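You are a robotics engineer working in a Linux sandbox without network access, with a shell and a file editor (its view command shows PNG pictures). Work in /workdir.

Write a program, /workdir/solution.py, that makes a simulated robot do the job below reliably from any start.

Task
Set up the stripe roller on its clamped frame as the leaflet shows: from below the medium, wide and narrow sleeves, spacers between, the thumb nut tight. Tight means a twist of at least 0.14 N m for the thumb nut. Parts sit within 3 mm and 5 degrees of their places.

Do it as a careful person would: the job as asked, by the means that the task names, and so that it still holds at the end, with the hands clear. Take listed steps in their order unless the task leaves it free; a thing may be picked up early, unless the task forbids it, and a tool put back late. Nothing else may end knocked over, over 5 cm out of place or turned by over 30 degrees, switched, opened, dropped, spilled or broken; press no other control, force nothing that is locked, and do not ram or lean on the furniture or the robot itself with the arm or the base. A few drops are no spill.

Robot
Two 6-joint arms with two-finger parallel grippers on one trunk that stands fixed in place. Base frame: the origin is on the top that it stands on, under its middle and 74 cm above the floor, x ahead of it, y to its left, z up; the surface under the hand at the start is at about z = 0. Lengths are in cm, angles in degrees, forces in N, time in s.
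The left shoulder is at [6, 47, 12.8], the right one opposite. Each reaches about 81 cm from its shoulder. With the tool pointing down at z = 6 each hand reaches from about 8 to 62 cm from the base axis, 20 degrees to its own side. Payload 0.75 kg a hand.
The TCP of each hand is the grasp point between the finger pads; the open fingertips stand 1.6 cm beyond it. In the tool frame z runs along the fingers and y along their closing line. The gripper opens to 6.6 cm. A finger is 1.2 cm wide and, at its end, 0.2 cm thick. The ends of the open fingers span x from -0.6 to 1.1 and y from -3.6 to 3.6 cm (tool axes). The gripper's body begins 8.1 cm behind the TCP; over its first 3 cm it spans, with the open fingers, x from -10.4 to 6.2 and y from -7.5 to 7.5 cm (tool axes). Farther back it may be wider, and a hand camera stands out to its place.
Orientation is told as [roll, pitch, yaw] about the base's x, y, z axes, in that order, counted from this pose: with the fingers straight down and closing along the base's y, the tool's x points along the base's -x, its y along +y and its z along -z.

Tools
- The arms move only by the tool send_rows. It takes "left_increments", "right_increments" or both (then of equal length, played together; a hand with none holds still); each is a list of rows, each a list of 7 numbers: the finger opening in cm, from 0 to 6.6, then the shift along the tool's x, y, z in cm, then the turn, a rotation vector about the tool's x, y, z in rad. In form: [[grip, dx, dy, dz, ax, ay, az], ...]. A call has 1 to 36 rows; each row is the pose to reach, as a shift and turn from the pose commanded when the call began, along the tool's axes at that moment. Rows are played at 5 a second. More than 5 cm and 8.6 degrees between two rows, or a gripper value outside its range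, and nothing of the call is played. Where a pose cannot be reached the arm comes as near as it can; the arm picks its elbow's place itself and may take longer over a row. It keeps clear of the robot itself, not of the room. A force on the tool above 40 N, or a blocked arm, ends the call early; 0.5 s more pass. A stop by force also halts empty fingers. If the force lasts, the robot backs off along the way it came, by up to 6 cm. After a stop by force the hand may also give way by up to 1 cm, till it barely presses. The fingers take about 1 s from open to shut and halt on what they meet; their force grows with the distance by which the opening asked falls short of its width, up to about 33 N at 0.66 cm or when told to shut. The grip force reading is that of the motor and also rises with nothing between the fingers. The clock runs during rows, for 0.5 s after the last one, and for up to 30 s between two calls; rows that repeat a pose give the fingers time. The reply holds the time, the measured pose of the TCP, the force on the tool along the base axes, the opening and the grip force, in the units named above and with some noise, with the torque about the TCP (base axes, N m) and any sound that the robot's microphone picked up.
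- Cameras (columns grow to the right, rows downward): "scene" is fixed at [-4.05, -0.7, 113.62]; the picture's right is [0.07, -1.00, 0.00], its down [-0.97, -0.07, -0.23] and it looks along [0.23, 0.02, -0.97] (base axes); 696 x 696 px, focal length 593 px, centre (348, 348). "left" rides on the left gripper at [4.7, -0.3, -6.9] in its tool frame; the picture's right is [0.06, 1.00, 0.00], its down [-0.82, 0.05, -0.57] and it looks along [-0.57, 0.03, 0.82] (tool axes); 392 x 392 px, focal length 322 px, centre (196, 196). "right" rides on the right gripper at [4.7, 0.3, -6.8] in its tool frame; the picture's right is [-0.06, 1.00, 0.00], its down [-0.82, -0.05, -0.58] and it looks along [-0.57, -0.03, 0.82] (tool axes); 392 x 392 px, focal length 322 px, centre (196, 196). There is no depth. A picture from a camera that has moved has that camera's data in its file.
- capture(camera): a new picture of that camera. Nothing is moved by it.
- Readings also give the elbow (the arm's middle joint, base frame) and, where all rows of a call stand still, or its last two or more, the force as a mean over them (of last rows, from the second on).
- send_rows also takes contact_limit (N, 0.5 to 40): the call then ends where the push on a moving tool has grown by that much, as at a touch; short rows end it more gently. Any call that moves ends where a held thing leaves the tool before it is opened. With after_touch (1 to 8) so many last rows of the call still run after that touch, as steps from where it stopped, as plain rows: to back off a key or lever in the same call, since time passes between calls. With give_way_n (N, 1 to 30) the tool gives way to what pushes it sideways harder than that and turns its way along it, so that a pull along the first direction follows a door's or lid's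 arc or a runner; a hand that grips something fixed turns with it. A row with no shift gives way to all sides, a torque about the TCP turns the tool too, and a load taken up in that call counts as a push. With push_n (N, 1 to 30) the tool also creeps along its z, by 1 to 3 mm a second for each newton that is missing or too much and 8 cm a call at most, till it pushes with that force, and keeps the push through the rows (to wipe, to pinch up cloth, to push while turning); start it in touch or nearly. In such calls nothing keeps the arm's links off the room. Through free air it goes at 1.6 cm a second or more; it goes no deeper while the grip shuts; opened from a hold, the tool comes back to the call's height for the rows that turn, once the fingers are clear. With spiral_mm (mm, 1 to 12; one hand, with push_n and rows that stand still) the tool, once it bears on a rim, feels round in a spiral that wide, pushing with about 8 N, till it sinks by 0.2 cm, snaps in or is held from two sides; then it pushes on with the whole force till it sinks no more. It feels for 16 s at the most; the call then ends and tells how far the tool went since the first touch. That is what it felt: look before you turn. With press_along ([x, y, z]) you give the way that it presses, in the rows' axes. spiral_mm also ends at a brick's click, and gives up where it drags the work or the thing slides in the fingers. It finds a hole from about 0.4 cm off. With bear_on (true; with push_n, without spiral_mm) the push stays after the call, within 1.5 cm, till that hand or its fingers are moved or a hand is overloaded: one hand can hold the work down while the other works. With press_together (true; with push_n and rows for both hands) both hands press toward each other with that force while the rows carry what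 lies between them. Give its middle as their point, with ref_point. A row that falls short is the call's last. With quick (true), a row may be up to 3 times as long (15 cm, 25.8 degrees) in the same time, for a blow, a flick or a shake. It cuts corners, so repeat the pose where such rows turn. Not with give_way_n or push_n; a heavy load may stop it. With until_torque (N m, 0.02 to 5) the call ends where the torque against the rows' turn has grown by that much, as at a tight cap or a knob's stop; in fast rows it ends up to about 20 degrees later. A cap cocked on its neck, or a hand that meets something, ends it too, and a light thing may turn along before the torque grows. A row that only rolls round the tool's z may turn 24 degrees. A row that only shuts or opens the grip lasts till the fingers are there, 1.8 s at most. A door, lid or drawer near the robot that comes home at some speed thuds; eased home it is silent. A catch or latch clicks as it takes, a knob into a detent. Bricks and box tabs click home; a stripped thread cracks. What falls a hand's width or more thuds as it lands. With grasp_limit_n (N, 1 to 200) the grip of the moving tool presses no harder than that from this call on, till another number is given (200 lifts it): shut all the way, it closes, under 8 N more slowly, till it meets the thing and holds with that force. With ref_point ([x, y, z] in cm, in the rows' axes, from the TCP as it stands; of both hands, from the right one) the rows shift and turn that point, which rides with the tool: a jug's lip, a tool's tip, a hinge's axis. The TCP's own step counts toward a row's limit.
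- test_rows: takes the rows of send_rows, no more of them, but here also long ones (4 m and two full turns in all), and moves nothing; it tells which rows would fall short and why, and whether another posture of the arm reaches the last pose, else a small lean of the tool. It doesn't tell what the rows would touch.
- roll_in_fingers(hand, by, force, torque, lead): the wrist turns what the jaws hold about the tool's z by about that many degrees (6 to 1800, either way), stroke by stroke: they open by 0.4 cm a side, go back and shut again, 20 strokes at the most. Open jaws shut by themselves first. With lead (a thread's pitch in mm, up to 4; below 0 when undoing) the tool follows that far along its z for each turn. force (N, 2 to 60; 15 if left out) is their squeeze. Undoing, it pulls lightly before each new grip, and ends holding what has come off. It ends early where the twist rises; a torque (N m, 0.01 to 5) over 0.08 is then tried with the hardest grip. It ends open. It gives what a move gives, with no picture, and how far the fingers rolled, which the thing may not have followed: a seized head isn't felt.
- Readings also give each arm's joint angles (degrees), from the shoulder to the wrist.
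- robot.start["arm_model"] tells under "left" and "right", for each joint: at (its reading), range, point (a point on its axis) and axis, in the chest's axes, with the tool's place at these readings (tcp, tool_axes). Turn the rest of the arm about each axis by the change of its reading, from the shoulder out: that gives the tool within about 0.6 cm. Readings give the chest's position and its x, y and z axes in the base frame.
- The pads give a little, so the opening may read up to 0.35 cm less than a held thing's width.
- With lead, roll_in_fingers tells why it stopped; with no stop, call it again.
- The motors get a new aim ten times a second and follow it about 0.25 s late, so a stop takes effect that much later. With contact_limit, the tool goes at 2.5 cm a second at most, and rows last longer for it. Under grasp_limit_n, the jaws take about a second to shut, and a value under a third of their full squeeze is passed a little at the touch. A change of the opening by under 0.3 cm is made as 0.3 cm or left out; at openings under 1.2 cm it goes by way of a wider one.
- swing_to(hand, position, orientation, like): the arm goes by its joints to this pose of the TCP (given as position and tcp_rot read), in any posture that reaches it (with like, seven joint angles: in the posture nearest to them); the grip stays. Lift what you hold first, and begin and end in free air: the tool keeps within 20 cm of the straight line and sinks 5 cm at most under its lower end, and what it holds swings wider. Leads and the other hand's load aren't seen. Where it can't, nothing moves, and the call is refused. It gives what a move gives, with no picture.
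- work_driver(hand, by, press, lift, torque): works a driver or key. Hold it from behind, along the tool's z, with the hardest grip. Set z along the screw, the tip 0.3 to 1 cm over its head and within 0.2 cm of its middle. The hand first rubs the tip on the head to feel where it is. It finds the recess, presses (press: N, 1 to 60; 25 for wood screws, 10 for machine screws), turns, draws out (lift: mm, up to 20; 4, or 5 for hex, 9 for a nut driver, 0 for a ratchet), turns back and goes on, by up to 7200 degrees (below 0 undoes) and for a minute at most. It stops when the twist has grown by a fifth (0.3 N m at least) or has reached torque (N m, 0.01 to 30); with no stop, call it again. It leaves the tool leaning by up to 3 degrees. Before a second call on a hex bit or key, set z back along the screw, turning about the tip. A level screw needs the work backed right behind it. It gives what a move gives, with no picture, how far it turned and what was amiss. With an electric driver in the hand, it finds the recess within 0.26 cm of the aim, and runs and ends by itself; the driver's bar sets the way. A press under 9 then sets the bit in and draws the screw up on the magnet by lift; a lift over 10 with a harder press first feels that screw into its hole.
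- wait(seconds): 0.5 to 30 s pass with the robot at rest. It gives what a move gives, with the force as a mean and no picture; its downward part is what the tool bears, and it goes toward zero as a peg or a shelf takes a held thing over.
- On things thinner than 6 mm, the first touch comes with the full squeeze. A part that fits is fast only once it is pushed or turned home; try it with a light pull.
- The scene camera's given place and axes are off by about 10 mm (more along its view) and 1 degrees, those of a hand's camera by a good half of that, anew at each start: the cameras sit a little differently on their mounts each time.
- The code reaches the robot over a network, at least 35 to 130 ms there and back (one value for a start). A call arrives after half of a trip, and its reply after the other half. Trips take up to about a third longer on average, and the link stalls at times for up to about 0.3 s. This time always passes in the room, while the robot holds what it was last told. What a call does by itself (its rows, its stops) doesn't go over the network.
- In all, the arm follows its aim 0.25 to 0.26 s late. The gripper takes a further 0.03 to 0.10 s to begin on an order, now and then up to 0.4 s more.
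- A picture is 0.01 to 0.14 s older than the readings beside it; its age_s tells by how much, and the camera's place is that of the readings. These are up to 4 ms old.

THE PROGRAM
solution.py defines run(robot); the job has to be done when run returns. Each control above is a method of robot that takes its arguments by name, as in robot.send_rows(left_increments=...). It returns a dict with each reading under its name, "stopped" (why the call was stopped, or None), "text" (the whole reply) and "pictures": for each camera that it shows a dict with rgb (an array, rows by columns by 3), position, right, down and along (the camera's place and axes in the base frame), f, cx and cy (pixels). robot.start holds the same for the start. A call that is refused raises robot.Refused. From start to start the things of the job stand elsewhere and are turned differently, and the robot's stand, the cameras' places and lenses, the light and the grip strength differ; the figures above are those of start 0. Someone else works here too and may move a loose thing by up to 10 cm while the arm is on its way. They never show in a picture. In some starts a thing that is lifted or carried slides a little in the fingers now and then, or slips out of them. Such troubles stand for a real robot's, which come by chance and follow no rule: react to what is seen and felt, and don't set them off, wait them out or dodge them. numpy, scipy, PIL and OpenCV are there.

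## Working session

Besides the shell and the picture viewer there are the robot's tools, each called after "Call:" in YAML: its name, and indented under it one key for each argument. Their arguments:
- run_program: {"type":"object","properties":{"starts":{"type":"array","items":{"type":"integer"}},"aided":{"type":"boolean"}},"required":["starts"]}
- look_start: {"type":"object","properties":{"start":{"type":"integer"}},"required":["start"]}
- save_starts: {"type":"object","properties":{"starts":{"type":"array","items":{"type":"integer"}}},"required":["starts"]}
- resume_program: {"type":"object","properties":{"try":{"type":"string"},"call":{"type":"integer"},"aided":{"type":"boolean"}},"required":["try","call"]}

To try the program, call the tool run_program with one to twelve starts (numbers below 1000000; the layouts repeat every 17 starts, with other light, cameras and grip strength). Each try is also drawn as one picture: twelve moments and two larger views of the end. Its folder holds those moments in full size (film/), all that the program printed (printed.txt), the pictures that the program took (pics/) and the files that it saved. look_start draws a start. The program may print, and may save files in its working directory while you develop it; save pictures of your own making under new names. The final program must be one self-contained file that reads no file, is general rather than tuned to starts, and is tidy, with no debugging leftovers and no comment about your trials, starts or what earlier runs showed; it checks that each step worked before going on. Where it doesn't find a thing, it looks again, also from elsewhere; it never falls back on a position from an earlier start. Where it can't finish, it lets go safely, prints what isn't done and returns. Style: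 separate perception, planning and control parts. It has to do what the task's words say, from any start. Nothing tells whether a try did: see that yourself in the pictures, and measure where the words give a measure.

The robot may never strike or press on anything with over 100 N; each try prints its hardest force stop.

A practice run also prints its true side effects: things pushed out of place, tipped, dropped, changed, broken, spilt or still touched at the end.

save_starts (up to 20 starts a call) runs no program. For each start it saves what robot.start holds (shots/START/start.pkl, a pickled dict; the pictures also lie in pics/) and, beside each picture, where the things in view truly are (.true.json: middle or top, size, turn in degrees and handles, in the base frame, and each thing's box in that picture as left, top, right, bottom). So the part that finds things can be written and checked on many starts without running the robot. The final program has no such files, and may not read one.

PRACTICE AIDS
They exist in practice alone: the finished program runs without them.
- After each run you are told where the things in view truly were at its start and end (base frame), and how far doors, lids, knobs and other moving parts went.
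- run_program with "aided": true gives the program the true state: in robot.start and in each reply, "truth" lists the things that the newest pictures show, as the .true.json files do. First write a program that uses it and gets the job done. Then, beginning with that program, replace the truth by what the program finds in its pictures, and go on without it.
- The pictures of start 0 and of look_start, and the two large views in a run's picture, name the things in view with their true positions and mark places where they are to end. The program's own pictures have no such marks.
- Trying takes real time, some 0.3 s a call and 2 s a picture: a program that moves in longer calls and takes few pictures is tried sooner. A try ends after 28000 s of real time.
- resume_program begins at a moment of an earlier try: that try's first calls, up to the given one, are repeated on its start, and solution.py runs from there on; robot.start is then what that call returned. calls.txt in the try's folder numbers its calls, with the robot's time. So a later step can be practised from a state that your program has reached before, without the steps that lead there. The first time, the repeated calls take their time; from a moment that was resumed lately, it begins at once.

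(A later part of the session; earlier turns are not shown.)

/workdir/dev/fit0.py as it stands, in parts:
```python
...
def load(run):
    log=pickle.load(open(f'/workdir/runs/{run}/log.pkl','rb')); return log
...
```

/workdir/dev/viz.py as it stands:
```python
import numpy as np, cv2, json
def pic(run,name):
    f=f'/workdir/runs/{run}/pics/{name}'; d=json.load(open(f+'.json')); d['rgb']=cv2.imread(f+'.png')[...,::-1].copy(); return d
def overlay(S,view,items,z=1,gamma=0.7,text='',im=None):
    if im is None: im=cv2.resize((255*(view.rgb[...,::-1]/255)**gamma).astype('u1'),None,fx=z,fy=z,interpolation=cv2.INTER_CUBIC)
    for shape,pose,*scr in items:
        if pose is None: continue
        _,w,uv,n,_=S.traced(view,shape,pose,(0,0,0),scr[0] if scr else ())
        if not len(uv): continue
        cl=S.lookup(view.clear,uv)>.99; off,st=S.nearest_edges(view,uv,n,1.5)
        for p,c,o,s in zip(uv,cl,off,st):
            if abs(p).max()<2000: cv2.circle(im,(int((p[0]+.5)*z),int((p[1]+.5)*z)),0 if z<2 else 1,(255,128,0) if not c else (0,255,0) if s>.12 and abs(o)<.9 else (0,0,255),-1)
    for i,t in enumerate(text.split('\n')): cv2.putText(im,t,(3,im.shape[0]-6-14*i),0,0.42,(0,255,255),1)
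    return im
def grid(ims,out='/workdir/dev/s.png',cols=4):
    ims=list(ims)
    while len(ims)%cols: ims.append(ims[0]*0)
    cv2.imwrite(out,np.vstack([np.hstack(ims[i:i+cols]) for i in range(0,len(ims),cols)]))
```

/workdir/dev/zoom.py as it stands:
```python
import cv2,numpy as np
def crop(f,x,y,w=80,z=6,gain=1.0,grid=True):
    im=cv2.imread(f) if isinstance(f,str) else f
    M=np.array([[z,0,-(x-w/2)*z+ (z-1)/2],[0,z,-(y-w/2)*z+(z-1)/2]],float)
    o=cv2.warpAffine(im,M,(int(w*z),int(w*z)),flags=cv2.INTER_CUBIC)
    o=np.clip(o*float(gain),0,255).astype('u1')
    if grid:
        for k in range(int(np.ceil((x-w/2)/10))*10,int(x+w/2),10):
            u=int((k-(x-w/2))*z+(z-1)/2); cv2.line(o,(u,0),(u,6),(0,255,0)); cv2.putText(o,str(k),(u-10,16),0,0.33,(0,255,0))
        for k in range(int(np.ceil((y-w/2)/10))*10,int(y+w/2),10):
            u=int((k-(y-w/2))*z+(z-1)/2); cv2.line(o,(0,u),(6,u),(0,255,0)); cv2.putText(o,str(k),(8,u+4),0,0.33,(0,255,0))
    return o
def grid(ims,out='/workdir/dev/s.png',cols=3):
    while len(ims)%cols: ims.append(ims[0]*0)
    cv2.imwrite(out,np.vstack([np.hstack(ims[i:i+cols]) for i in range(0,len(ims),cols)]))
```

```bash
cd /workdir; cat dev/fit1.py | head -80; cat dev/cal5.py; cat dev/t1.py; cat solution.py; python3 -c "
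import pickle,json
s=pickle.load(open('shots/0/start.pkl','rb'))
print(s.keys()); print(json.dumps(s['arm_model'],default=str)[:3000])
"; cat shots/0/pics/000_scene.true.json | head -c 2500
```

```text
from fit0 import *
def chamfered(pts):
    """(r,h,c) anticlockwise in the (r,h) plane -> polygon with chamfers"""
    P=np.array(pts,float); out=[]
    for i,(r,h,c) in enumerate(P):
        v=P[i,:2]
        if c>0: out+= [v+c*unit(P[i-1,:2]-v),v+c*unit(P[(i+1)%len(P),:2]-v)]
        else: out.append(v)
    return np.array(out)
def ring(ri,ro,h,ci,co): return chamfered([(ri,0,ci),(ro,0,co),(ro,h,co),(ri,h,ci)])
def hidden(prof,eye,P):
    d=P-eye; tmax=1-0.06/np.linalg.norm(d,axis=1); out=np.zeros(len(P),bool)
    A=(d[:,:2]**2).sum(1); B=d[:,:2]@eye[:2]; C=eye[:2]@eye[:2]; dz=np.where(abs(d[:,2])<1e-9,1e-9,d[:,2])
    for (r0,h0),(r1,h1) in zip(prof,np.roll(prof,-1,0)):
        if abs(h1-h0)<1e-6:
            t=(h0-eye[2])/dz; rho=np.sqrt(np.maximum(A*t*t+2*B*t+C,0)); out|=(t>0)&(t<tmax)&(rho>min(r0,r1))&(rho<max(r0,r1))
        elif max(r0,r1)>0:
            k=(r1-r0)/(h1-h0); re=r0+k*(eye[2]-h0); a,b,c=A-(k*dz)**2,B-re*k*dz,C-re*re; a=np.where(abs(a)<1e-9,1e-9,a); disc=b*b-a*c; sq=np.sqrt(np.maximum(disc,0))
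            for t in((-b-sq)/a,(-b+sq)/a):
                h=eye[2]+t*dz; out|=(disc>0)&(t>0)&(t<tmax)&(h>min(h0,h1))&(h<max(h0,h1))
    return out
def samples(prof,eye,px):
    I=[]; phi0=np.arctan2(eye[1],eye[0]); D=np.hypot(*eye[:2]); e=np.roll(prof,-1,0)-prof; N=unit(np.c_[e[:,1],-e[:,0]])
    for i,(r,h) in enumerate(prof):
        if r<=0: continue
        n=int(np.clip(2*np.pi*r*px/3,12,120)); a=phi0+np.arange(n)*2*np.pi/n
        to=np.c_[D*np.cos(a-phi0)-r,a*0+eye[2]-h]; f1,f2=to@N[i-1]>0,to@N[i]>0
        w=np.where(f1!=f2,1.,np.where(f1&f2,0.4 if min(abs(N[i-1,1]),abs(N[i,1]))<0.1 else 0,0))
        I.append(np.c_[a*0+i,a*0,a,w,a*0][w>0])
        if N[i,0]>0.99 and D>r:
            n=int(np.clip(e[i,1]*px/3*D/np.linalg.norm(eye-[0,0,h]),2,80)); hf=(np.arange(n)+.5)/n
            for sg in(-1,1): I.append(np.c_[hf*0+i,hf,phi0+sg*np.arccos(r/D)+hf*0,hf*0+1,hf*0+1])
    I=np.vstack(I); P=place(prof,I); T=np.where(I[:,4:]>0,UP,np.c_[-np.sin(I[:,2]),np.cos(I[:,2]),I[:,2]*0]); v=~hidden(prof,eye,P)
    return P[v],T[v],I[v]
def place(prof,I):
    i=I[:,0].astype(int); rh=prof[i]+(np.roll(prof,-1,0)[i]-prof[i])*I[:,1:2]
    return np.c_[rh[:,0]*np.cos(I[:,2]),rh[:,0]*np.sin(I[:,2]),rh[:,1]]
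import fit0; fit0.samples=samples
def genfit(view,build,x0,sig,Ls=(8,5,3,2,1.5,1.5),mask=None):
    x0=np.array(x0,float); x=x0.copy(); sig=np.array(sig,float)
    for L in Ls:
        view.p,view.R,S=build(x); ids=[];UV=[];TT=[]
        for m,(prof,c,a) in enumerate(S):
            F=frame(a); P,T,I=samples(prof,(view.p-c)@F,view.f/np.linalg.norm(view.p-c)); W=P@F.T+c
            uv=view.project(W); t=unit(view.project(W+0.01*T@F.T)-uv)
            ok=(uv>3).all(1)&(uv<view.rgb.shape[0]-4).all(1)&((W-view.p)@view.R[:,2]>1)
            for m2,(r2,c2,a2) in enumerate(S):
                if m2!=m: F2=frame(a2); ok&=~hidden(r2,(view.p-c2)@F2,(W-c2)@F2)
            if mask is not None: ok[ok]&=~mask[uv[ok,1].round().astype(int),uv[ok,0].round().astype(int)]
            ids.append(I[ok]);UV.append(uv[ok]);TT.append(t[ok])
        uv=np.vstack(UV);t=np.vstack(TT)
        g,s,n=profiles(view,uv,t,L); off,st=peaks(g,s,L); tgt=uv+off[:,None]*n; w=np.clip((st-0.05)/0.25,0,1); w0=np.vstack(ids)[:,3]
        def res(x):
            view.p,view.R,S=build(x)
            return ((view.project(np.vstack([place(prof,I)@frame(a).T+c for (prof,c,a),I in zip(S,ids)]))-tgt)*n).sum(1)
        for it in range(4):
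            r=res(x); J=np.column_stack([(res(x+1e-4*e)-r)/1e-4 for e in np.eye(len(x))])
            ww=w0*w/(1+(r/(0.25*L))**2)
            H=J.T@(J*ww[:,None])+np.diag(1/sig**2); x=x-np.linalg.solve(H,J.T@(ww*r)+(x-x0)/sig**2)
    r=res(x)
    return x,dict(uv=tgt-(-r)[:,None]*n,w=w,r=r,sd=np.sqrt(np.diag(np.linalg.inv(H)))*0.5,good=float((w*(abs(r)<0.8)).mean()),rms=float(np.sqrt((ww*r*r).sum()/ww.sum())))
from fit1 import *
from zoom import *
np.set_printoptions(precision=3,suppress=True,linewidth=200)
R0=np.diag([-1.,1,-1])
Vs=[]
for i in range(17):
    s=pickle.load(open(f'../shots/{i}/start.pkl','rb'))
    for h in('left','right'):
        v=View(s['pictures'][h]); Rt=Rot.from_euler('xyz',s[h+'_tcp_rot'],degrees=True).as_matrix()@R0
        v.p0=(v.p-s[h+'_position'])@Rt; v.R0=Rt.T@v.R; v.h=h; v.w=s[h+'_grip_width']; Vs.append(v)
for tag,rep in load('006_start0'):
    if tag[0]=='grip': last=rep
    if tag[0]=='cap' and isinstance(tag[2],(int,float)) and tag[2]>2:
        h=tag[1]; v=View(rep['pictures'][h]); Rt=Rot.from_euler('xyz',last[h+'_tcp_rot'],degrees=True).as_matrix()@R0
        v.p0=(v.p-last[h+'_position'])@Rt; v.R0=Rt.T@v.R; v.h=h; v.w=last[h+'_grip_width']; Vs.append(v)
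own=list(range(34))+[0 if v.h=='left' else 1 for v in Vs[34:]]
for v,o in zip(Vs,own): v.p0,v.R0=Vs[o].p0,Vs[o].R0
0 and print(np.array([np.r_[v.p0,v.R0[:,2],v.R0[:,0],v.f] for v in Vs[:8]]))
# params: tip half width a, tip x offset, slope far, slope near, tip thickness, outer slope y
g0=np.array([.6,.6,.2,.2,.2,.45,0.])
def segs(g,w):
    S=[]
    for s in(-1,1):
        y=w/2
        n=np.array([g[0],s*y,1.6]); f=np.array([-g[1],s*y,1.6]); o=np.array([g[0],s*(y+g[4]),1.6])
        S+=[(n,f,8),(f,f+np.array([-g[2],s*g[6],-1])*5.5,50),(o,o+np.array([g[3],s*g[5],-1])*2.2,30),(n,n+np.array([g[3],s*g[6],-1])*2.5,30)]
    return np.vstack([a+(b-a)*((np.arange(n)+1)/(n+1))[:,None] for a,b,n in S]),np.vstack([np.tile(unit(b-a),(n,1)) for a,b,n in S])
def setc(v,x): v.p=v.p0+x[:3]; v.R=Rot.from_rotvec(x[3:]).as_matrix()@v.R0
X=np.zeros((len(Vs),6)); g=g0.copy()
# shape from clicked picture
v=Vs[1]; clicks=[(0,(85.5,155)),(0,(81.5,142)),(1,(89,171)),(1,(15,391)),(2,(0,168)),(2,(76,142)),(4,(305,128)),(4,(301,158)),(5,(302,160)),(5,(390,380)),(6,(391,146)),(6,(310,128)),(7,(391,173)),(7,(306,128))]
idx=np.cumsum([0,8,50,30,30,8,50,30])
def r1(x):
    setc(v,x[:6]); P,T=segs(x[6:],v.w); r=[]
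    for k,u in clicks:
        a,b=v.project(P[idx[k]]),v.project(P[idx[k]+5]); t=unit(b-a); r.append((u-a)@[-t[1],t[0]])
    return np.r_[r,x[:3]/.4,x[3:6]/.008,(x[6:]-g0)/[.1,.1,.3,.3,.05,.3,.01]]
s=least_squares(r1,np.r_[np.zeros(6),g0]); print(s.x,np.abs(s.fun).max()); g=np.array([0.639,0.367,0.31,0.208,0.138,0.417,0.074]); g0=g.copy()
def tens(view):
    gx=cv2.Sobel(view.ch,cv2.CV_32F,1,0)/8; gy=cv2.Sobel(view.ch,cv2.CV_32F,0,1)/8
    a,b,c=(gx*gx).sum(2),(gx*gy).sum(2),(gy*gy).sum(2); m=a+c+0.2**2
    return cv2.GaussianBlur(np.dstack([(a-c)/m,2*b/m]),(0,0),1.5)
for i,v in enumerate(Vs):
    T=tens(v); P,Tn=segs(g,v.w); best=(-9,0)
    gr=np.stack(np.meshgrid(*[np.arange(-1.0,1.01,.08)]*3),-1).reshape(-1,3); setc(v,np.zeros(6))
    t=unit(v.project(P+.01*Tn)-v.project(P)); o=np.c_[t[:,1]**2-t[:,0]**2,-2*t[:,0]*t[:,1]]
    uv=v.project(P[None]-gr[:,None]).astype('f4'); sc=(cv2.remap(T,uv,None,cv2.INTER_LINEAR)*o).sum((1,2)); X[i,:3]=gr[sc.argmax()]
for L in(5,4,3,2,2,1.5):
    D=[]; X=X[own]
    for v,x in zip(Vs,X):
        setc(v,x); P,Tn=segs(g,v.w); uv=v.project(P); t=unit(v.project(P+.01*Tn)-uv); gg,ss,n=profiles(v,uv,t,L); off,st=peaks(gg,ss,L)
        D.append((uv+off[:,None]*n,n,np.clip((st-.05)/.25,0,1)*((uv>3)&(uv<388)).all(1)))
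    for it in range(3):
        N=6*len(Vs)+7; H=np.diag(np.r_[np.tile([1/.5**2]*3+[1/.008**2]*3,len(Vs)),1/np.array([.5,.5,.3,.3,.1,.3,.1])**2]); b=H@np.r_[X.ravel(),g-g0]; Q=[]
        for i,(v,(tg,n,w)) in enumerate(zip(Vs,D)):
            def res(z): setc(v,z[:6]); return ((v.project(segs(z[6:],v.w)[0])-tg)*n).sum(1)
            i=own[i]; z=np.r_[X[i],g]; r=res(z); J=np.column_stack([(res(z+1e-5*e)-r)/1e-5 for e in np.eye(13)]); ww=w/(1+(r/(.25*L))**2)
            ii=np.r_[6*i:6*i+6,N-7:N]; H[np.ix_(ii,ii)]+=J.T@(J*ww[:,None]); b[ii]+=J.T@(ww*r); Q.append(((w*(abs(r)<.8)).mean(),np.sqrt((ww*r*r).sum()/ww.sum())))
        d=np.linalg.solve(H,b); X-=d[:-7].reshape(-1,6); g=g-d[-7:]
print(g); print(np.c_[X[:,:3],np.degrees(X[:,3:]),Q][[0,1,34,35,36,37,38,39,40,41]]); X=X[:34]; print(X[:,:3].mean(0),X[:,:3].std(0),np.degrees(X[:,3:].mean(0)),np.degrees(X[:,3:].std(0)),np.min(Q,0),np.max(Q,0))
import sol as S, time
from sol import *
from viz import *
np.set_printoptions(precision=2,suppress=True,linewidth=200)
T={'narrow':(NARROW,[30,32.1,0]),'wide':(WIDE,[33.5,20.6,0]),'medium':(MEDIUM,[21.6,13.5,0]),'blue':(BLUE,[22.4,-22.5,0]),'green':(GREEN,[19.4,-30,0]),'core':(TUBE,[14.9,-20.5,0]),'grey':(GREY_CAP,[40.5,-6,0]),'orange':(ORANGE_CAP,[34.2,-32,0]),'thumb':(NUT,[35.5,10.9,0])}
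ims=[]
def fm(v):
    cv2.fillPoly(v.clear,[np.array([[0,140],[92,120],[98,170],[25,392],[0,392]]),np.array([[392,150],[295,115],[288,170],[365,392],[392,392]])],0); return v
r='005_start0';q='003_start0'
for run,n,k in [(r,'008_left','narrow'),(r,'033_left','medium'),(r,'123_right','green'),(r,'111_right','core'),(r,'044_left','grey'),(r,'048_left','grey'),(q,'018_right','orange'),(q,'030_left','thumb')]:
    v=fm(View(pic(run,n))); part,c=T[k]; t=time.time(); f=fit_shape(v,part_shape(part),Guess(Pose(c),(1.5,1.5,.8),3*DEG,pivot=(0,0,part.height/2)))
    print(n,k,f.pose.p-c,f.pose.axis/DEG,'%.2f %.2f %.2f'%(f.support,f.colour,f.seen),np.sqrt(np.diag(f.covariance))*[1,1,1,57,57,57],'%.1fs'%(time.time()-t))
    ims.append(overlay(S,v,[(part_shape(part),f.pose)]))
for n in ['058_left','064_left','068_left','078_left','086_right','090_right','093_right','103_right']:
    v=fm(View(pic(r,n))); sh=roller_shape([],True); c=[30.4,-1.94,0]; t=time.time(); f=fit_shape(v,sh,Guess(Pose(c),(1.2,1.2,.8),2.5*DEG,3*DEG,pivot=(0,0,15)))
    print(n,f.pose.place([0,0,ROD_TIP])-c,f.pose.axis/DEG,'%.2f %.2f %.2f'%(f.support,f.colour,f.seen),np.sqrt(np.diag(f.covariance))*[1,1,1,57,57,57],'%.1fs'%(time.time()-t))
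    ims.append(overlay(S,v,[(sh,f.pose)]))
grid(ims)
import numpy as np, pickle, time, os
from scipy.spatial.transform import Rotation as Rot
R0=np.diag([-1.,1,-1])
def rpy2R(r): return Rot.from_euler('xyz',r,degrees=True).as_matrix()@R0
class B:
    def __init__(s,robot):
        s.r=robot; s.last=robot.start; s.log=[]; s.grip={'left':6.6,'right':6.6}
    def rec(s,tag,rep):
        s.last=rep; s.log.append((tag,rep)); return rep
    def pose(s,h): return np.array(s.last[h+'_position']),rpy2R(s.last[h+'_tcp_rot'])
    def goto(s,h,p,R,step=2.5,tag='',**kw):
        p0,Rm=s.pose(h); d=Rm.T@(np.array(p,float)-p0); w=Rot.from_matrix(Rm.T@R).as_rotvec()
        n=int(min(36,max(1,np.ceil(np.linalg.norm(d)/step),np.ceil(np.degrees(np.linalg.norm(w))/6))))
        rows=[[s.grip[h],*(d*k/n),*(w*k/n)] for k in range(1,n+1)]
        rows=[[float(x) for x in r] for r in rows]
        t=time.time()
        rep=s.rec(('goto',h,tag),s.r.send_rows(**{h+'_increments':rows},**kw))
        p1,R1=s.pose(h)
        print(h,tag,'n',n,'t',rep['time_s'],'err',np.round(p1-p,2),np.round(np.degrees(Rot.from_matrix(R1@R.T).as_rotvec()),1),'F',rep[h+'_force'],rep['stopped'],list(rep['pictures']),round(time.time()-t,1))
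        return rep
    def cap(s,c,tag=''):
        rep=s.r.capture(camera=c); s.log.append((('cap',c,tag),rep)); return rep
    def save(s): pickle.dump(s.log,open('log.pkl','wb'))
def run(robot):
    b=B(robot)
    def look(h,c,az,tilt,dist,tag):
        R=rpy2R([0,-tilt,az]); cam=np.array([4.7,0,-6.9]); al=np.array([-.57,0,.82])
        p=np.array(c)-R@(cam+al*dist)
        b.goto(h,p,R,tag=tag); b.goto(h,p,R); b.cap(h,tag)
    def grip(w):
        b.grip={'left':w,'right':w}
        b.rec(('grip',w),robot.send_rows(left_increments=[[w,0,0,0,0,0,0]]*7,right_increments=[[w,0,0,0,0,0,0]]*7)); print(w,b.last['left_grip_width'],b.last['right_grip_width'],b.last['left_finger_force'])
    for w in (6.6,5.5,4,2.5,1.3,0,6.6):
        grip(w); b.cap('left',w); b.cap('right',w)
    b.goto('left',[22,25,34],rpy2R([0,-30,-70]))
    b.goto('right',[20,-12,26],rpy2R([0,0,0]))
    look('left',[22,-12,36],-90,55,34,'side')
    look('left',[20,-12,27],-90,55,20,'side')
    look('left',[22,-12,36],-90,55,34,'side')
    b.goto('right',[20,-12,26],rpy2R([0,0,90]))
    b.cap('left'); 
    b.goto('right',[20,-12,26],rpy2R([0,0,45]))
    b.goto('right',[20,-12,26],rpy2R([0,0,-60]))
    b.goto('right',[20,-12,26],rpy2R([0,0,-90]))
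    b.cap('left'); 
    look('left',[20,-12,27],-90,55,20,'side')
    b.save()
dict_keys(['stopped', 'text', 'time_s', 'left_position', 'left_tcp_rot', 'left_force', 'left_ft_torque', 'left_grip_width', 'left_finger_force', 'left_joint angles', 'left_elbow', 'right_position', 'right_tcp_rot', 'right_force', 'right_ft_torque', 'right_grip_width', 'right_finger_force', 'right_joint angles', 'right_elbow', 'chest position', 'chest axes', 'pictures', 'arm_model'])
{"left": {"at": [-0.22, -2.46, 0.0, 80.91, 0.06, 102.73, -0.3], "range": [[-175.0, 175.0], [-104.0, 70.0], [0.0, 0.0], [2.0, 178.0], [-175.0, 175.0], [-105.0, 126.0], [-175.0, 175.0]], "point": [[6.0, 47.0, -4.8], [6.0, 47.0, 0.0], [6.0, 47.0, 0.0], [10.66, 47.02, 30.23], [30.26, 47.09, 34.24], [40.06, 47.13, 36.24], [39.84, 47.12, 25.77]], "axis": [[0.0, 0.0, -1.0], [-0.0039, 1.0, 0.0], [0.0, 0.0, 0.0], [-0.0039, 1.0, 0.0], [-0.9797, -0.0038, -0.2003], [-0.0037, 1.0, -0.0009], [0.0206, 0.001, 0.9998]], "slides": [false, false, false, false, false, false, false], "tcp": [39.65, 47.11, 16.27], "tool_axes": [[-0.9998, 0.0009, 0.0198], [0.0008, 1.0, -0.001], [-0.0198, -0.001, -0.9998]]}, "right": {"at": [36.54, -9.61, 0.0, 87.33, 0.07, 103.38, 36.52], "range": [[-175.0, 175.0], [-104.0, 70.0], [0.0, 0.0], [2.0, 178.0], [-175.0, 175.0], [-105.0, 126.0], [-175.0, 175.0]], "point": [[6.0, -47.0, -4.8], [6.0, -47.0, 0.0], [6.0, -47.0, 0.0], [6.69, -46.49, 30.58], [22.4, -34.85, 34.83], [30.25, -29.03, 36.96], [30.08, -29.14, 26.49]], "axis": [[0.0, 0.0, 1.0], [-0.5953, 0.8035, 0.0], [0.0, 0.0, 0.0], [-0.5953, 0.8035, 0.0], [0.7851, 0.5817, 0.2127], [-0.5955, 0.8033, 0.0011], [-0.0161, -0.0106, -0.9998]], "slides": [false, false, false, false, false, false, false], "tcp": [29.93, -29.24, 16.99], "tool_axes": [[-0.9999, 0.0003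, 0.0153], [0.0002, 0.9999, -0.0106], [-0.0153, -0.0106, -0.9998]]}}
{"time_s": 0.0, "things": [{"name": "grey end cap", "centre": [40.5, -6.0, 1.1], "size": [4.9, 4.9, 2.1], "yaw": -124.0, "tilt": 0, "foot_top_z": [0.0, 2.1], "box": [378, 260, 403, 284]}, {"name": "orange end cap", "centre": [39.2, -27.5, 1.1], "size": [4.9, 4.9, 2.1], "yaw": -131.0, "tilt": 0, "foot_top_z": [0.0, 2.1], "box": [484, 271, 510, 296]}, {"name": "core tube", "centre": [14.9, -20.5, 6.0], "size": [3.0, 3.0, 12.0], "yaw": -80.0, "tilt": 0, "foot_top_z": [0.0, 12.0], "box": [449, 383, 478, 410]}, {"name": "medium roller sleeve", "centre": [21.6, 13.5, 1.3], "size": [5.5, 5.5, 2.5], "yaw": -122.0, "tilt": 0, "foot_top_z": [0.0, 2.5], "box": [271, 339, 300, 370]}, {"name": "blue spacer", "centre": [22.4, -22.5, 1.2], "size": [4.1, 4.1, 2.4], "yaw": 130.0, "tilt": 0, "foot_top_z": [0.0, 2.4], "box": [458, 352, 482, 376]}, {"name": "wide roller sleeve", "centre": [33.5, 20.6, 2.1], "size": [5.5, 5.5, 4.2], "yaw": 56.0, "tilt": 0, "foot_top_z": [0.0, 4.2], "box": [240, 277, 271, 310]}, {"name": "green spacer", "centre": [19.4, -30.0, 0.7], "size": [4.1, 4.1, 1.4], "yaw": -73.0, "tilt": 0, "foot_top_z": [0.0, 1.4], "box": [496, 371, 519, 393]}, {"name": "narrow roller sleeve", "centre": [30.0, 32.1, 0.7], "size": [5.5, 5.5, 1.4], "yaw": -69.0, "tilt": 0, "foot_top_z": [0.0, 1.4], "box": [184, 294, 213, 322]}, {"name": "thumb nut", "centre": [35.5, 10.9, 0.8], "size": [2.8, 2.8, 1.6], "yaw": 143.0, "tilt": 0, "foot_top_z": [0.0, 1.6], "box": [299, 282, 313, 297]}, {"name": "leaflet", "centre": [51.8, 21.4, 13.3], "size": [42.0, 19.3, 26.5], "yaw": -85.0, "tilt": 0, "foot_top_z": [0.0, 26.5], "box": [117, 109, 365, 258]}, {"name": "red tester pot", "centre": [22.5, 70.0, 1.5], "size": [3.6, 3.6, 3.0],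 "yaw": -85.0, "tilt": 0, "foot_top_z": [0.0, 3.0], "box": [0, 322, 6, 330]}, {"name": "right window", "centre": [76.2, 55.3, 53.7], "handles": [[69.5, 91.4, 45.0]], "moves": "turns", "axis": [0.0, 0.0, -1.0], "pivot": [79.0, 16.4, -74.0], "now": 0.0, "shut_open": [0.0, 40.0], "box": [0, 0, 285, 81]}]}
```

View /workdir/start0/pics/000_scene.png

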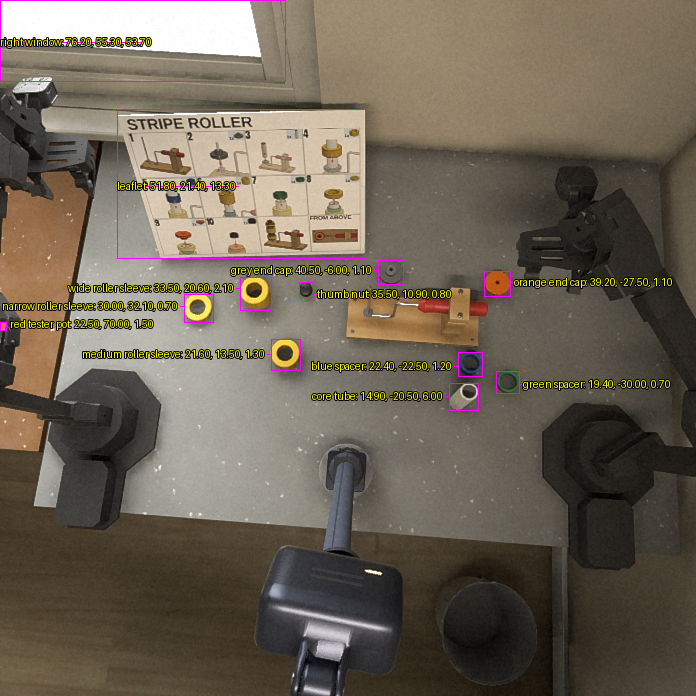

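```bash
cd /workdir; ls runs/004_start0 runs/005_start0; head -c 5000 runs/004_start0/printed.txt; echo; sed -n 1,60p runs/005_start0/printed.txt | cut -c1-200; cat dev/cal3.py dev/cal4.py
```

```text
runs/004_start0:
calls.txt
film
film.png
log.pkl
pics
printed.txt
solution.py

runs/005_start0:
calls.txt
film
film.png
log.pkl
pics
printed.txt
solution.py
right  n 11 t 2.8 err [ 0.24 -0.05  0.39] [-0.  -0.4 -0.8] F [0.4, 0.6, 1.7] None [] 1.4
right  n 1 t 3.6 err [-0.01  0.03  0.01] [-0.1 -0.2  0.6] F [0.1, 1.3, 0.8] None [] 0.5

{'grey': [40.5, -6.0, 1.1], 'orange': [39.2, -27.5, 1.1], 'core': [14.9, -20.5, 6.0], 'medium': [21.6, 13.5, 1.3], 'blue': [22.4, -22.5, 1.2], 'wide': [33.5, 20.6, 2.1], 'green': [19.4, -30.0, 0.7], '
left  n 9 t 2.4 err [0.18 0.17 0.04] [ 0.4  0.  -0.1] F [1.7, -0.7, 0.0] None [] 1.0
left narrow n 5 t 4.0 err [ 0.13 -0.02  0.29] [-0.1 -1.   0.1] F [0.4, 0.9, 0.4] None [] 0.5
left  n 1 t 4.8 err [-0.11 -0.01 -0.17] [0.1 0.2 0.4] F [-0.6, 1.0, 1.1] None [] 0.3
left narrow n 5 t 6.6 err [-0.04 -0.03 -0.02] [ 0.1  0.6 -0.2] F [1.0, -0.3, 0.8] None [] 0.6
left  n 1 t 7.4 err [ 0.09 -0.01  0.01] [0.  0.1 0. ] F [1.5, -0.9, 0.1] None [] 0.5
left narrow n 2 t 8.6 err [ 0.09 -0.05 -0.05] [ 0.1 -0.1 -0.4] F [2.1, -0.7, -0.3] None [] 0.4
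left  n 1 t 9.5 err [0.05 0.05 0.02] [-0.3 -0.6  0.4] F [2.9, -1.8, -0.8] None [] 0.3
left  n 6 t 11.4 err [-0.42  0.08 -0.24] [-0.1  0.5 -0.3] F [-1.0, 0.1, -1.1] None [] 0.6
left  n 5 t 13.1 err [ 0.24  0.39 -0.11] [0.5 0.1 0.6] F [-0.6, 1.6, -0.6] None [] 0.5
left wide n 4 t 14.5 err [ 0.29 -0.31  0.54] [-0.2 -0.5 -0.1] F [0.4, -0.8, 0.9] None [] 0.7
left  n 1 t 15.3 err [-0.08 -0.09 -0.1 ] [-0.1 -0.1 -0.2] F [-0.2, -0.2, 0.8] None [] 0.3
left wide n 5 t 17.1 err [-0.2  -0.38 -0.3 ] [ 0.6  0.8 -0.7] F [0.9, -2.2, 0.3] None [] 0.8
left  n 1 t 17.9 err [-0.06  0.09 -0.14] [ 0.1 -0.1 -0.1] F [0.8, -2.0, 0.1] None [] 0.4
left wide n 2 t 19.1 err [ 0.03 -0.11  0.14] [-0.1  0.1  0.1] F [0.9, -1.8, -1.1] None [] 0.4
left  n 1 t 19.9 err [ 0.05 -0.04  0.13] [-0.5 -0.1  0.2] F [0.4, -1.6, 0.0] None [] 0.6
left  n 6 t 21.8 err [-0.26  0.74 -0.19] [-0.1 -0.2  0.4] F [-1.7, 1.6, -0.1] None [] 0.7
left  n 6 t 23.7 err [ 0.28 -0.02 -0.04] [ 0.8 -0.2 -0. ] F [-0.8, 1.8, -0.8] None [] 0.6
left medium n 4 t 25.1 err [-0.14 -0.59  0.48] [-0.6 -0.6 -0.1] F [-0.8, 0.1, 1.5] None [] 0.5
left  n 1 t 25.9 err [ 0.05 -0.04 -0.02] [-0.1  0.  -0.3] F [0.5, -0.6, 1.3] None [] 0.4
left medium n 5 t 27.7 err [ 0.29  0.2  -0.38] [0.8 0.7 0.3] F [1.3, -1.1, -0.1] None [] 0.8
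left  n 1 t 28.5 err [ 0.08  0.13 -0.18] [-0.  -0.1  0. ] F [1.4, -2.0, -1.1] None [] 0.4
left medium n 2 t 29.9 err [ 0.02 -0.11  0.24] [-0.2 -0.2  0.5] F [0.9, -2.1, 0.0] None [] 0.4
left  n 1 t 30.8 err [-0.21 -0.11  0.15] [-0.2 -0.1 -0.6] F [-0.5, -0.7, 0.6] None [] 0.3
left  n 6 t 32.7 err [-0.41  0.42 -0.36] [ 0.1 -0.2 -0.1] F [-1.2, 1.5, 0.1] None [] 0.6
left  n 11 t 35.6 err [ 0.04 -0.19 -0.35] [0.7 0.7 0.9] F [-1.7, 2.8, -1.6] None [] 0.9
left  n 3 t 36.6 err [-2.06  3.31 -0.02] [10.   0.2  0.2] F [-0.2, 0.6, -0.7] None [] 0.4
left grey n 9 t 39.0 err [-0.05 -0.36  0.27] [-0.3 -0.1 -0.1] F [0.3, 0.5, -0.3] None [] 1.1
left  n 1 t 39.9 err [-0.05 -0.1  -0.14] [ 0.   0.2 -0.2] F [0.1, 1.1, 1.0] None [] 0.3
left grey n 2 t 41.0 err [-0.4  -0.08 -1.3 ] [ 1.   0.7 -0.7] F [1.7, -2.5, -0.5] None [] 0.4
left  n 1 t 41.8 err [ 0.2   0.31 -0.15] [-0.   0.2  0.4] F [2.0, -2.9, -0.4] None [] 0.4
left  n 9 t 44.4 err [0.5  0.88 0.27] [-1.1 -0.4  0.9] F [-0.6, 1.0, -0.7] None [] 0.8
left  n 11 t 47.3 err [ 0.15 -0.25 -0.13] [-0.6 -0.4 -0.2] F [1.9, -1.7, 1.0] None [] 0.9
left rod n 5 t 48.9 err [-0.45  0.56 -0.41] [ 0.8 -0.2 -0.4] F [-0.6, 1.9, -0.7] None [] 0.7
left  n 1 t 49.8 err [-0.24 -0.26  0.1 ] [ 0.1  0.  -0.4] F [-0.7, 2.1, -1.6] None [] 0.3
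left rod n 6 t 51.8 err [ 0.04 -0.5  -0.02] [0.2 0.3 0.3] F [-0.6, -2.1, 0.0] None [] 0.6
left  n 1 t 52.6 err [-0.1  -0.02  0.05] [-0.3  0.1  0.1] F [0.9, -1.4, 0.1] None [] 0.3
left rod n 2 t 53.8 err [0.39 0.32 0.05] [-0.1 -0.5  0.6] F [0.8, -1.0, -0.2] None [] 0.5
left  n 1 t 54.6 err [-0.01  0.21 -0.02] [0. 0. 0.] F [-0.4, 1.6, -0.3] None [] 0.3
left rod n 3 t 55.9 err [-0.55 -0.06 -0.08] [ 0.1  0.  -0.7] F [-1.2, 1.7, -0.2] None [] 0.4
left  n 1 t 56.8 err [-0.13 -0.03 -0.11] [-0.1  0.4 -0.2] F [-1.1, 1.5, 0.1] None [] 0.3
left rod n 4 t 58.3 err [0.62 0.19 0.1 ] [ 0.1 -0.   0.6] F [-1.2, 2.0, -0.4] None [] 0.5
left  n 1 t 59.1 err [ 0.18 -0.19  0.2 ] [ 0.  -0.1  0.4] F [-0.9, 1.4, -0.2] None [] 0.4
left rod n 2 t 60.3 err [-0.17  0.09 -0.31] [ 0.2 -0.1 -0.1] F [-1.0, 2.7, -1.1] None [] 0.4
left  n 1 t 61.1 err [-0.06 -0.07  0.08] [ 0.1 -0.2  0. ] F [0.0, 2.5, -0.2] None [] 0.3
left rod n 2 t 62.3 err [-0.29 -0.25  0.16] [-0.5  0.1 -0.5] F [-0.9, 0.9, 0.5] None [] 0.3
left  n 1 t 63.2 err [-0.02 -0.1   0.1 ] [-0.2 -0.  -0.4] F [-0.9, 0.5, -0.5] None [] 0.3
left rod n 5 t 65.0 err [ 0.37  0.46 -0.16] [0.2 0.1 0.7] F [-1.7, 1.8, -1.5] None [] 0.6
left  n 1 t 65.8 err [0.09 0.06 0.01] [0.1 0.2 0.3] F [-2.0, 3.0, -1.8] None [] 0.4
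left rod n 4 t 67.4 err [ 0.22 -0.47 -0.47] [ 0.4  0.  -0.1] F [1.3, -3.3, 0.3] None [] 0.5
left  n 1 t 68.3 err [-0.07 -0.16  0.09] [ 0.1  0.  -0.1] F [2.2, -2.5, 0.5] None [] 0.3
left  n 8 t 70.6 err [-0.29  0.09  0.14] [-0.7 -0.3 -0.1] F [-0.8, -0.8, 1.1] None [] 0.7
right rod n 11 t 73.5 err [ 0.1  -0.54 -0.15] [-0.7  0.2 -0.8] F [0.3, -1.9, -1.3] None [] 1.0
right  n 1 t 74.3 err [0.01 0.02 0.04] [ 0.  -0.1  0.2] F [-1.0, -1.8, -2.5] None [] 0.3
right rod n 5 t 76.2 err [ 0.18  0.61 -0.09] [-0.1  0.2  0.6] F [1.6, 2.3, 1.1] None [] 0.6
right  n 1 t 77.0 err [ 0.04 -0.04 -0.01] [ 0.3 -0.3 -0.3] F [1.4, 1.1, -0.2] None [] 0.4
right rod n 4 t 78.6 err [-0.55 -0.53 -0.16] [-0.7  0.2  0.3] F [-1.2, -1.7, -0.6] None [] 0.5
right  n 1 t 79.4 err [-0.18  0.15  0.03] [0.4 0.1 0.4] F [-1.8, -1.9, -0.4] None [] 0.3
right rod n 2 t 80.6 err [0.08 0.1  0.06] [ 0.2 -0.  -0. ] F [-2.0, -1.3, -0.9] None [] 0.4
right  n 1 t 81.4 err [0.09 0.14 0.07] [ 0.2  0.  -0.1] F [-0.9, -0.9, -0.4] None [] 0.3
from fit1 import *
from zoom import *
np.set_printoptions(precision=3,suppress=True,linewidth=200)
st=json.load(open('../shots/0/pics/000_scene.true.json'))['things']; T={t['name'].split()[0]:np.array(t['centre'])*[1,1,0] for t in st if 'size' in t}
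ims=[]
def one(run,name,k,shape,s0,c=None,t0=(-3,-1.5)):
    v=View(pic(run,name)); c=T[k] if c is None else np.array(c,float); mask=fingermask(v); t0=np.radians(t0)
    sh,sc=coarse(v,[(shape(s0),c,unit(np.r_[t0,1]))],rad=45); c0=c+v.R[:,:2]@sh*((c-v.p)@v.R[:,2])/v.f; p,R=v.p,v.R
    x,info=genfit(v,lambda x:(p,R,[(shape(s0),c0+x[:3],unit(np.r_[x[3:5]+t0,1]))]),np.zeros(5),[1,1,1,.05,.05],Ls=(8,8,6,5,4,3,2),mask=mask); c0=c0+x[:3]; t0=t0+x[3:]
    b=lambda x:(p,R,[(shape(np.array(s0)+x[5:]),c0+x[:3],unit(np.r_[x[3:5]+t0,1]))])
    n=len(s0)
    x,info=genfit(v,b,np.zeros(5+n),[1,1,1,.07,.07]+[.03]*n,Ls=(3,2,2,1.5,1.5,1.5),mask=mask)
    print(name,k,np.array(s0)+x[5:],'tilt',np.degrees(x[3:5]+t0),'dc',c0+x[:3]-c,'%.2f %.2f'%(info['good'],info['rms']))
    m=(info['uv'].min(0)+info['uv'].max(0))/2*3; w=np.ptp(info['uv'],axis=0).max()*3+30
    ims.append(cv2.resize(cv2.getRectSubPix(draw(v,info,gain=1.7),(int(w),int(w)),tuple(m)),(390,390),interpolation=cv2.INTER_AREA))
r='005_start0'
for n,k,h in [('004_left','narrow',1.4),('008_left','narrow',1.4),('011_left','narrow',1.4),('017_left','wide',4.2),('030_left','medium',2.5),('033_left','medium',2.5),('037_left','medium',2.5)]:
    one(r,n,k,lambda s:ring(s[0],2.7,s[1],s[2],s[3]),[1.53,h,.08,.15])
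for n,k,h in [('116_right','blue',2.4),('120_right','blue',2.4),('120_right','green',1.4),('123_right','green',1.4)]:
    one(r,n,k,lambda s:ring(s[0],2.0,s[1],s[2],s[3]),[1.53,h,.08,.08])
for n in ['108_right','111_right']: one(r,n,'core',lambda s:ring(s[0],s[1],12,.04,.04),[1.2,1.5],t0=(0,-2.5))
for n in ['044_left','048_left']: one(r,n,'grey',lambda s:chamfered([(s[0],0,s[4]),(2.4,0,s[5]),(2.4,s[1],s[5]),(s[2],s[1],0),(s[2],s[3],s[6]),(s[0],s[3],s[4])]),[.33,.9,1.14,2.1,.08,.08,.1],t0=(-5,0))
one('003_start0','018_right','orange',lambda s:chamfered([(s[0],0,s[2]),(1.14,0,.1),(1.14,1.2,0),(2.4,1.2,s[3]),(2.4,1.2+s[1],s[3]),(s[0],1.2+s[1],s[2])]),[.33,.9,.08,.08],[34.7,-31.2,.8])
one('003_start0','030_left','thumb',lambda s:chamfered([(0,0,0),(1.4,0,s[1]),(1.4,s[0],s[1]),(0,s[0],0)]),[1.6,.1])
grid([ims[i] for i in (1,3,5,8,10,12,13,15)],cols=4)
from fit1 import *
np.set_printoptions(precision=2,suppress=True,linewidth=200)
names='ox oy bw y0 y1 bh sw s0 s1 wz tip pw p0 p1 cw cz bo boz wy wz0 hz hy0 hy1'.split()
x0=[30.5,-1.7,4.5,4,-22,1.5,3.5,3,-21,3.5,19,3,-14,-18,3.3,13,2.3,13.3,-5,2.5,10,-9,-21]
def pts(x):
    g=dict(zip(names,x)); o=np.array([g['ox'],g['oy'],0]); P={}
    for a,sa in(('-',-1),('+',1)):
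        for b,k in(('+','0'),('-','1')):
            P['b'+a+b]=o+[sa*g['bw'],g['y'+k],g['bh']]; P['s'+a+b]=o+[sa*g['sw'],g['s'+k],g['bh']]
            P['p'+a+b]=o+[sa*g['pw'],g['p'+k],g['bh']]; P['c'+a+b]=o+[sa*g['cw'],g['p'+k],g['cz']]
        P['bolt'+a]=o+[sa*g['bo'],(g['p0']+g['p1'])/2,g['boz']]
    P['washer']=o+[0,0,g['wz']];P['tip']=o+[0,0,g['tip']];P['w0']=o+[0,g['wy'],g['wz0']];P['w1']=o+[0,g['wy'],g['hz']];P['h0']=o+[0,g['hy0'],g['hz']];P['h1']=o+[0,g['hy1'],g['hz']]
    P.update(grey=[40.5,-6,2.1],oA=[39.2,-27.5,2.1],oB=[34.2,-32,2.1],blue=[22.4,-22.5,2.4],wide=[33.5,20.6,4.2],narrow=[30,32.1,1.4],nut=[35.5,10.9,1.6])
    return P
L={'b-+':(420,48),'b++':(628,197),'b--':(137,476),'s-+':(430,96),'s++':(583,203),'s--':(167,473),'washer':(457,248),'tip':(408,581),'p-+':(226,406),'c-+':(134,612),'c++':(288,675),'c+-':(250,712),'c--':(110,657),'bolt-':(143,651),'bolt+':(250,694),'w0':(396,303),'w1':(351,466),'h0':(300,523),'grey':(604,408),'oA':(333,621),'blue':(72,436)}
Rr={'b--':(1084,14),'b+-':(916,128),'b-+':(1336,431),'b++':(1206,487),'s--':(1074,55),'s+-':(952,135),'s-+':(1311,426),'s++':(1210,468),'washer':(1241,447),'tip':(1271,727),'p--':(1104,121),'p-+':(1146,187),'c--':(1075,238),'c-+':(1132,318),'c++':(988,393),'c+-':(924,321),'bolt-':(1081,297),'bolt+':(970,355),'w0':(1197,371),'w1':(1196,476),'h0':(1150,428),'h1':(940,165),'grey':(1051,442),'oA':(781,111),'wide':(1351,668),'narrow':(1440,692),'nut':(1261,565)}
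L={k:((u-1)/3+35,(v-1)/3+50) for k,(u,v) in L.items()}; Rr={k:((u-750.57)/(750/350),(v-.57)/(750/350)+45) for k,(u,v) in Rr.items()}
V=[View(pic('005_start0','054_left')),View(pic('003_start0','014_right'))]; C0=[(v.p.copy(),v.R.copy()) for v in V]
def res(x):
    P=pts(x[12:]); r=[]
    for i,(v,o) in enumerate(zip(V,(L,Rr))):
        v.p=C0[i][0]+x[6*i:6*i+3]; v.R=Rot.from_rotvec(x[6*i+3:6*i+6]).as_matrix()@C0[i][1]
        r+=[v.project(np.array(P[k]))-o[k] for k in o]
    return np.r_[np.ravel(r),(x[12:]-x0)*0.05]
s=least_squares(res,np.r_[np.zeros(12),x0],loss='soft_l1',f_scale=.5); print(np.abs(s.fun).mean(),np.abs(s.fun).max())
print({k:round(float(v),2) for k,v in zip(names,s.x[12:])}); print(s.x[:3],np.degrees(s.x[3:6]),s.x[6:9],np.degrees(s.x[9:12]))
v=V[1]
for uv in [(1058,501),(865,605)]:
    d=v.ray([(uv[0]-750.57)/(750/350),(uv[1]-.57)/(750/350)+45]); print(v.p-d*v.p[2]/d[2])
```

```bash
cd /workdir; python3 - <<'E'
import json,numpy as np
for i in range(17):
    T=json.load(open(f'shots/{i}/pics/000_scene.true.json'))['things']
    print(i,[(t['name'].split()[0],t['centre'][:2]) +((t['yaw'],t['size']) if t['name']=='leaflet' else ()) for t in T if any(k in t['name'] for k in ('grey','orange','core','nut','leaflet'))], [t['name'] for t in T if not any(k in t['name'] for k in ('cap','sleeve','core','nut','leaflet','spacer'))])
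E
cd dev; python3 - <<'E'
import cv2,numpy as np
ims=[cv2.resize(cv2.imread(f'/workdir/shots/{i}/pics/000_scene.png')[40:560],(464,347),interpolation=cv2.INTER_AREA) for i in (1,2,4,6,7,9,11,13,15)]
cv2.imwrite('s.png',np.vstack([np.hstack(ims[i:i+3]) for i in (0,3,6)]))
E
```

```text
0 [('grey', [40.5, -6.0]), ('orange', [39.2, -27.5]), ('core', [14.9, -20.5]), ('thumb', [35.5, 10.9]), ('leaflet', [51.8, 21.4], -85.0, [42.0, 19.3, 26.5])] ['red tester pot', 'right window']
1 [('grey', [12.7, 7.0]), ('orange', [19.2, -8.8]), ('core', [41.4, -28.4]), ('thumb', [32.5, 10.8]), ('leaflet', [51.8, 19.6], -82.0, [42.0, 19.3, 26.5])] ['red tester pot', 'blue tester pot']
2 [('grey', [31.6, 30.6]), ('orange', [47.3, -13.5]), ('core', [27.0, -32.1]), ('thumb', [27.5, 1.8]), ('leaflet', [52.8, 23.6], -91.0, [42.0, 19.3, 26.5])] []
3 [('grey', [27.5, 7.0]), ('orange', [13.1, 2.0]), ('core', [16.2, -16.5]), ('thumb', [28.1, 13.9]), ('leaflet', [53.2, 12.7], -97.0, [42.0, 19.3, 26.5])] ['right window']
4 [('grey', [36.5, -15.6]), ('orange', [5.9, -10.9]), ('core', [19.0, -35.8]), ('thumb', [33.1, 0.5]), ('leaflet', [46.9, 21.1], -90.0, [42.0, 19.3, 26.5])] ['right window']
5 [('grey', [16.9, 8.2]), ('orange', [11.9, -0.1]), ('core', [36.0, -23.7]), ('thumb', [27.3, 6.1]), ('leaflet', [43.3, 12.9], -91.0, [42.0, 19.3, 26.5])] ['right window']
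6 [('grey', [16.8, 28.6]), ('orange', [25.6, 7.6]), ('core', [42.0, -14.8]), ('thumb', [33.5, 4.1]), ('leaflet', [55.1, 13.7], -85.0, [42.0, 19.3, 26.5])] []
7 [('grey', [11.8, -14.8]), ('orange', [47.7, -13.0]), ('core', [10.9, -31.6]), ('thumb', [39.1, 5.2])] ['red tester pot', 'blue tester pot']
8 [('grey', [13.0, 0.8]), ('orange', [41.8, -30.0]), ('core', [36.6, -1.0]), ('thumb', [31.1, 13.7]), ('leaflet', [50.9, 28.5], -97.0, [42.0, 19.3, 26.5])] ['red tester pot', 'right window']
9 [('grey', [24.0, 12.7]), ('orange', [12.9, -24.7]), ('core', [19.1, -14.2]), ('thumb', [39.1, 5.0]), ('leaflet', [60.0, 20.5], -86.0, [42.0, 19.3, 26.5])] ['blue tester pot']
10 [('grey', [23.5, -5.8]), ('orange', [29.0, -41.5]), ('core', [42.7, -30.1]), ('thumb', [31.1, 4.1])] ['red tester pot', 'blue tester pot']
11 [('grey', [4.8, -10.8]), ('orange', [27.7, -26.6]), ('core', [36.9, -18.2]), ('thumb', [28.9, 8.3]), ('leaflet', [48.7, 22.8], -102.0, [42.0, 19.3, 26.5])] ['red tester pot']
12 [('grey', [24.7, 8.7]), ('orange', [37.1, -26.2]), ('core', [47.3, -27.4]), ('thumb', [31.3, 8.1]), ('leaflet', [54.6, 16.8], -88.0, [42.0, 19.3, 26.5])] ['right window']
13 [('grey', [20.5, -3.8]), ('orange', [43.7, -15.4]), ('core', [6.9, -25.2]), ('thumb', [27.0, -6.2])] ['red tester pot', 'blue tester pot']
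14 [('grey', [21.3, -0.3]), ('orange', [31.0, -31.5]), ('core', [42.2, -21.7]), ('thumb', [34.8, 8.5])] ['red tester pot', 'right window']
15 [('grey', [11.8, 6.6]), ('orange', [8.5, -8.7]), ('core', [46.0, -28.5]), ('thumb', [37.1, -4.0]), ('leaflet', [47.2, 21.2], -91.0, [42.0, 19.3, 26.5])] ['right window']
16 [('grey', [21.3, 5.5]), ('orange', [13.7, -4.7]), ('core', [45.0, -19.0]), ('thumb', [30.2, 13.6])] ['red tester pot', 'blue tester pot']
```

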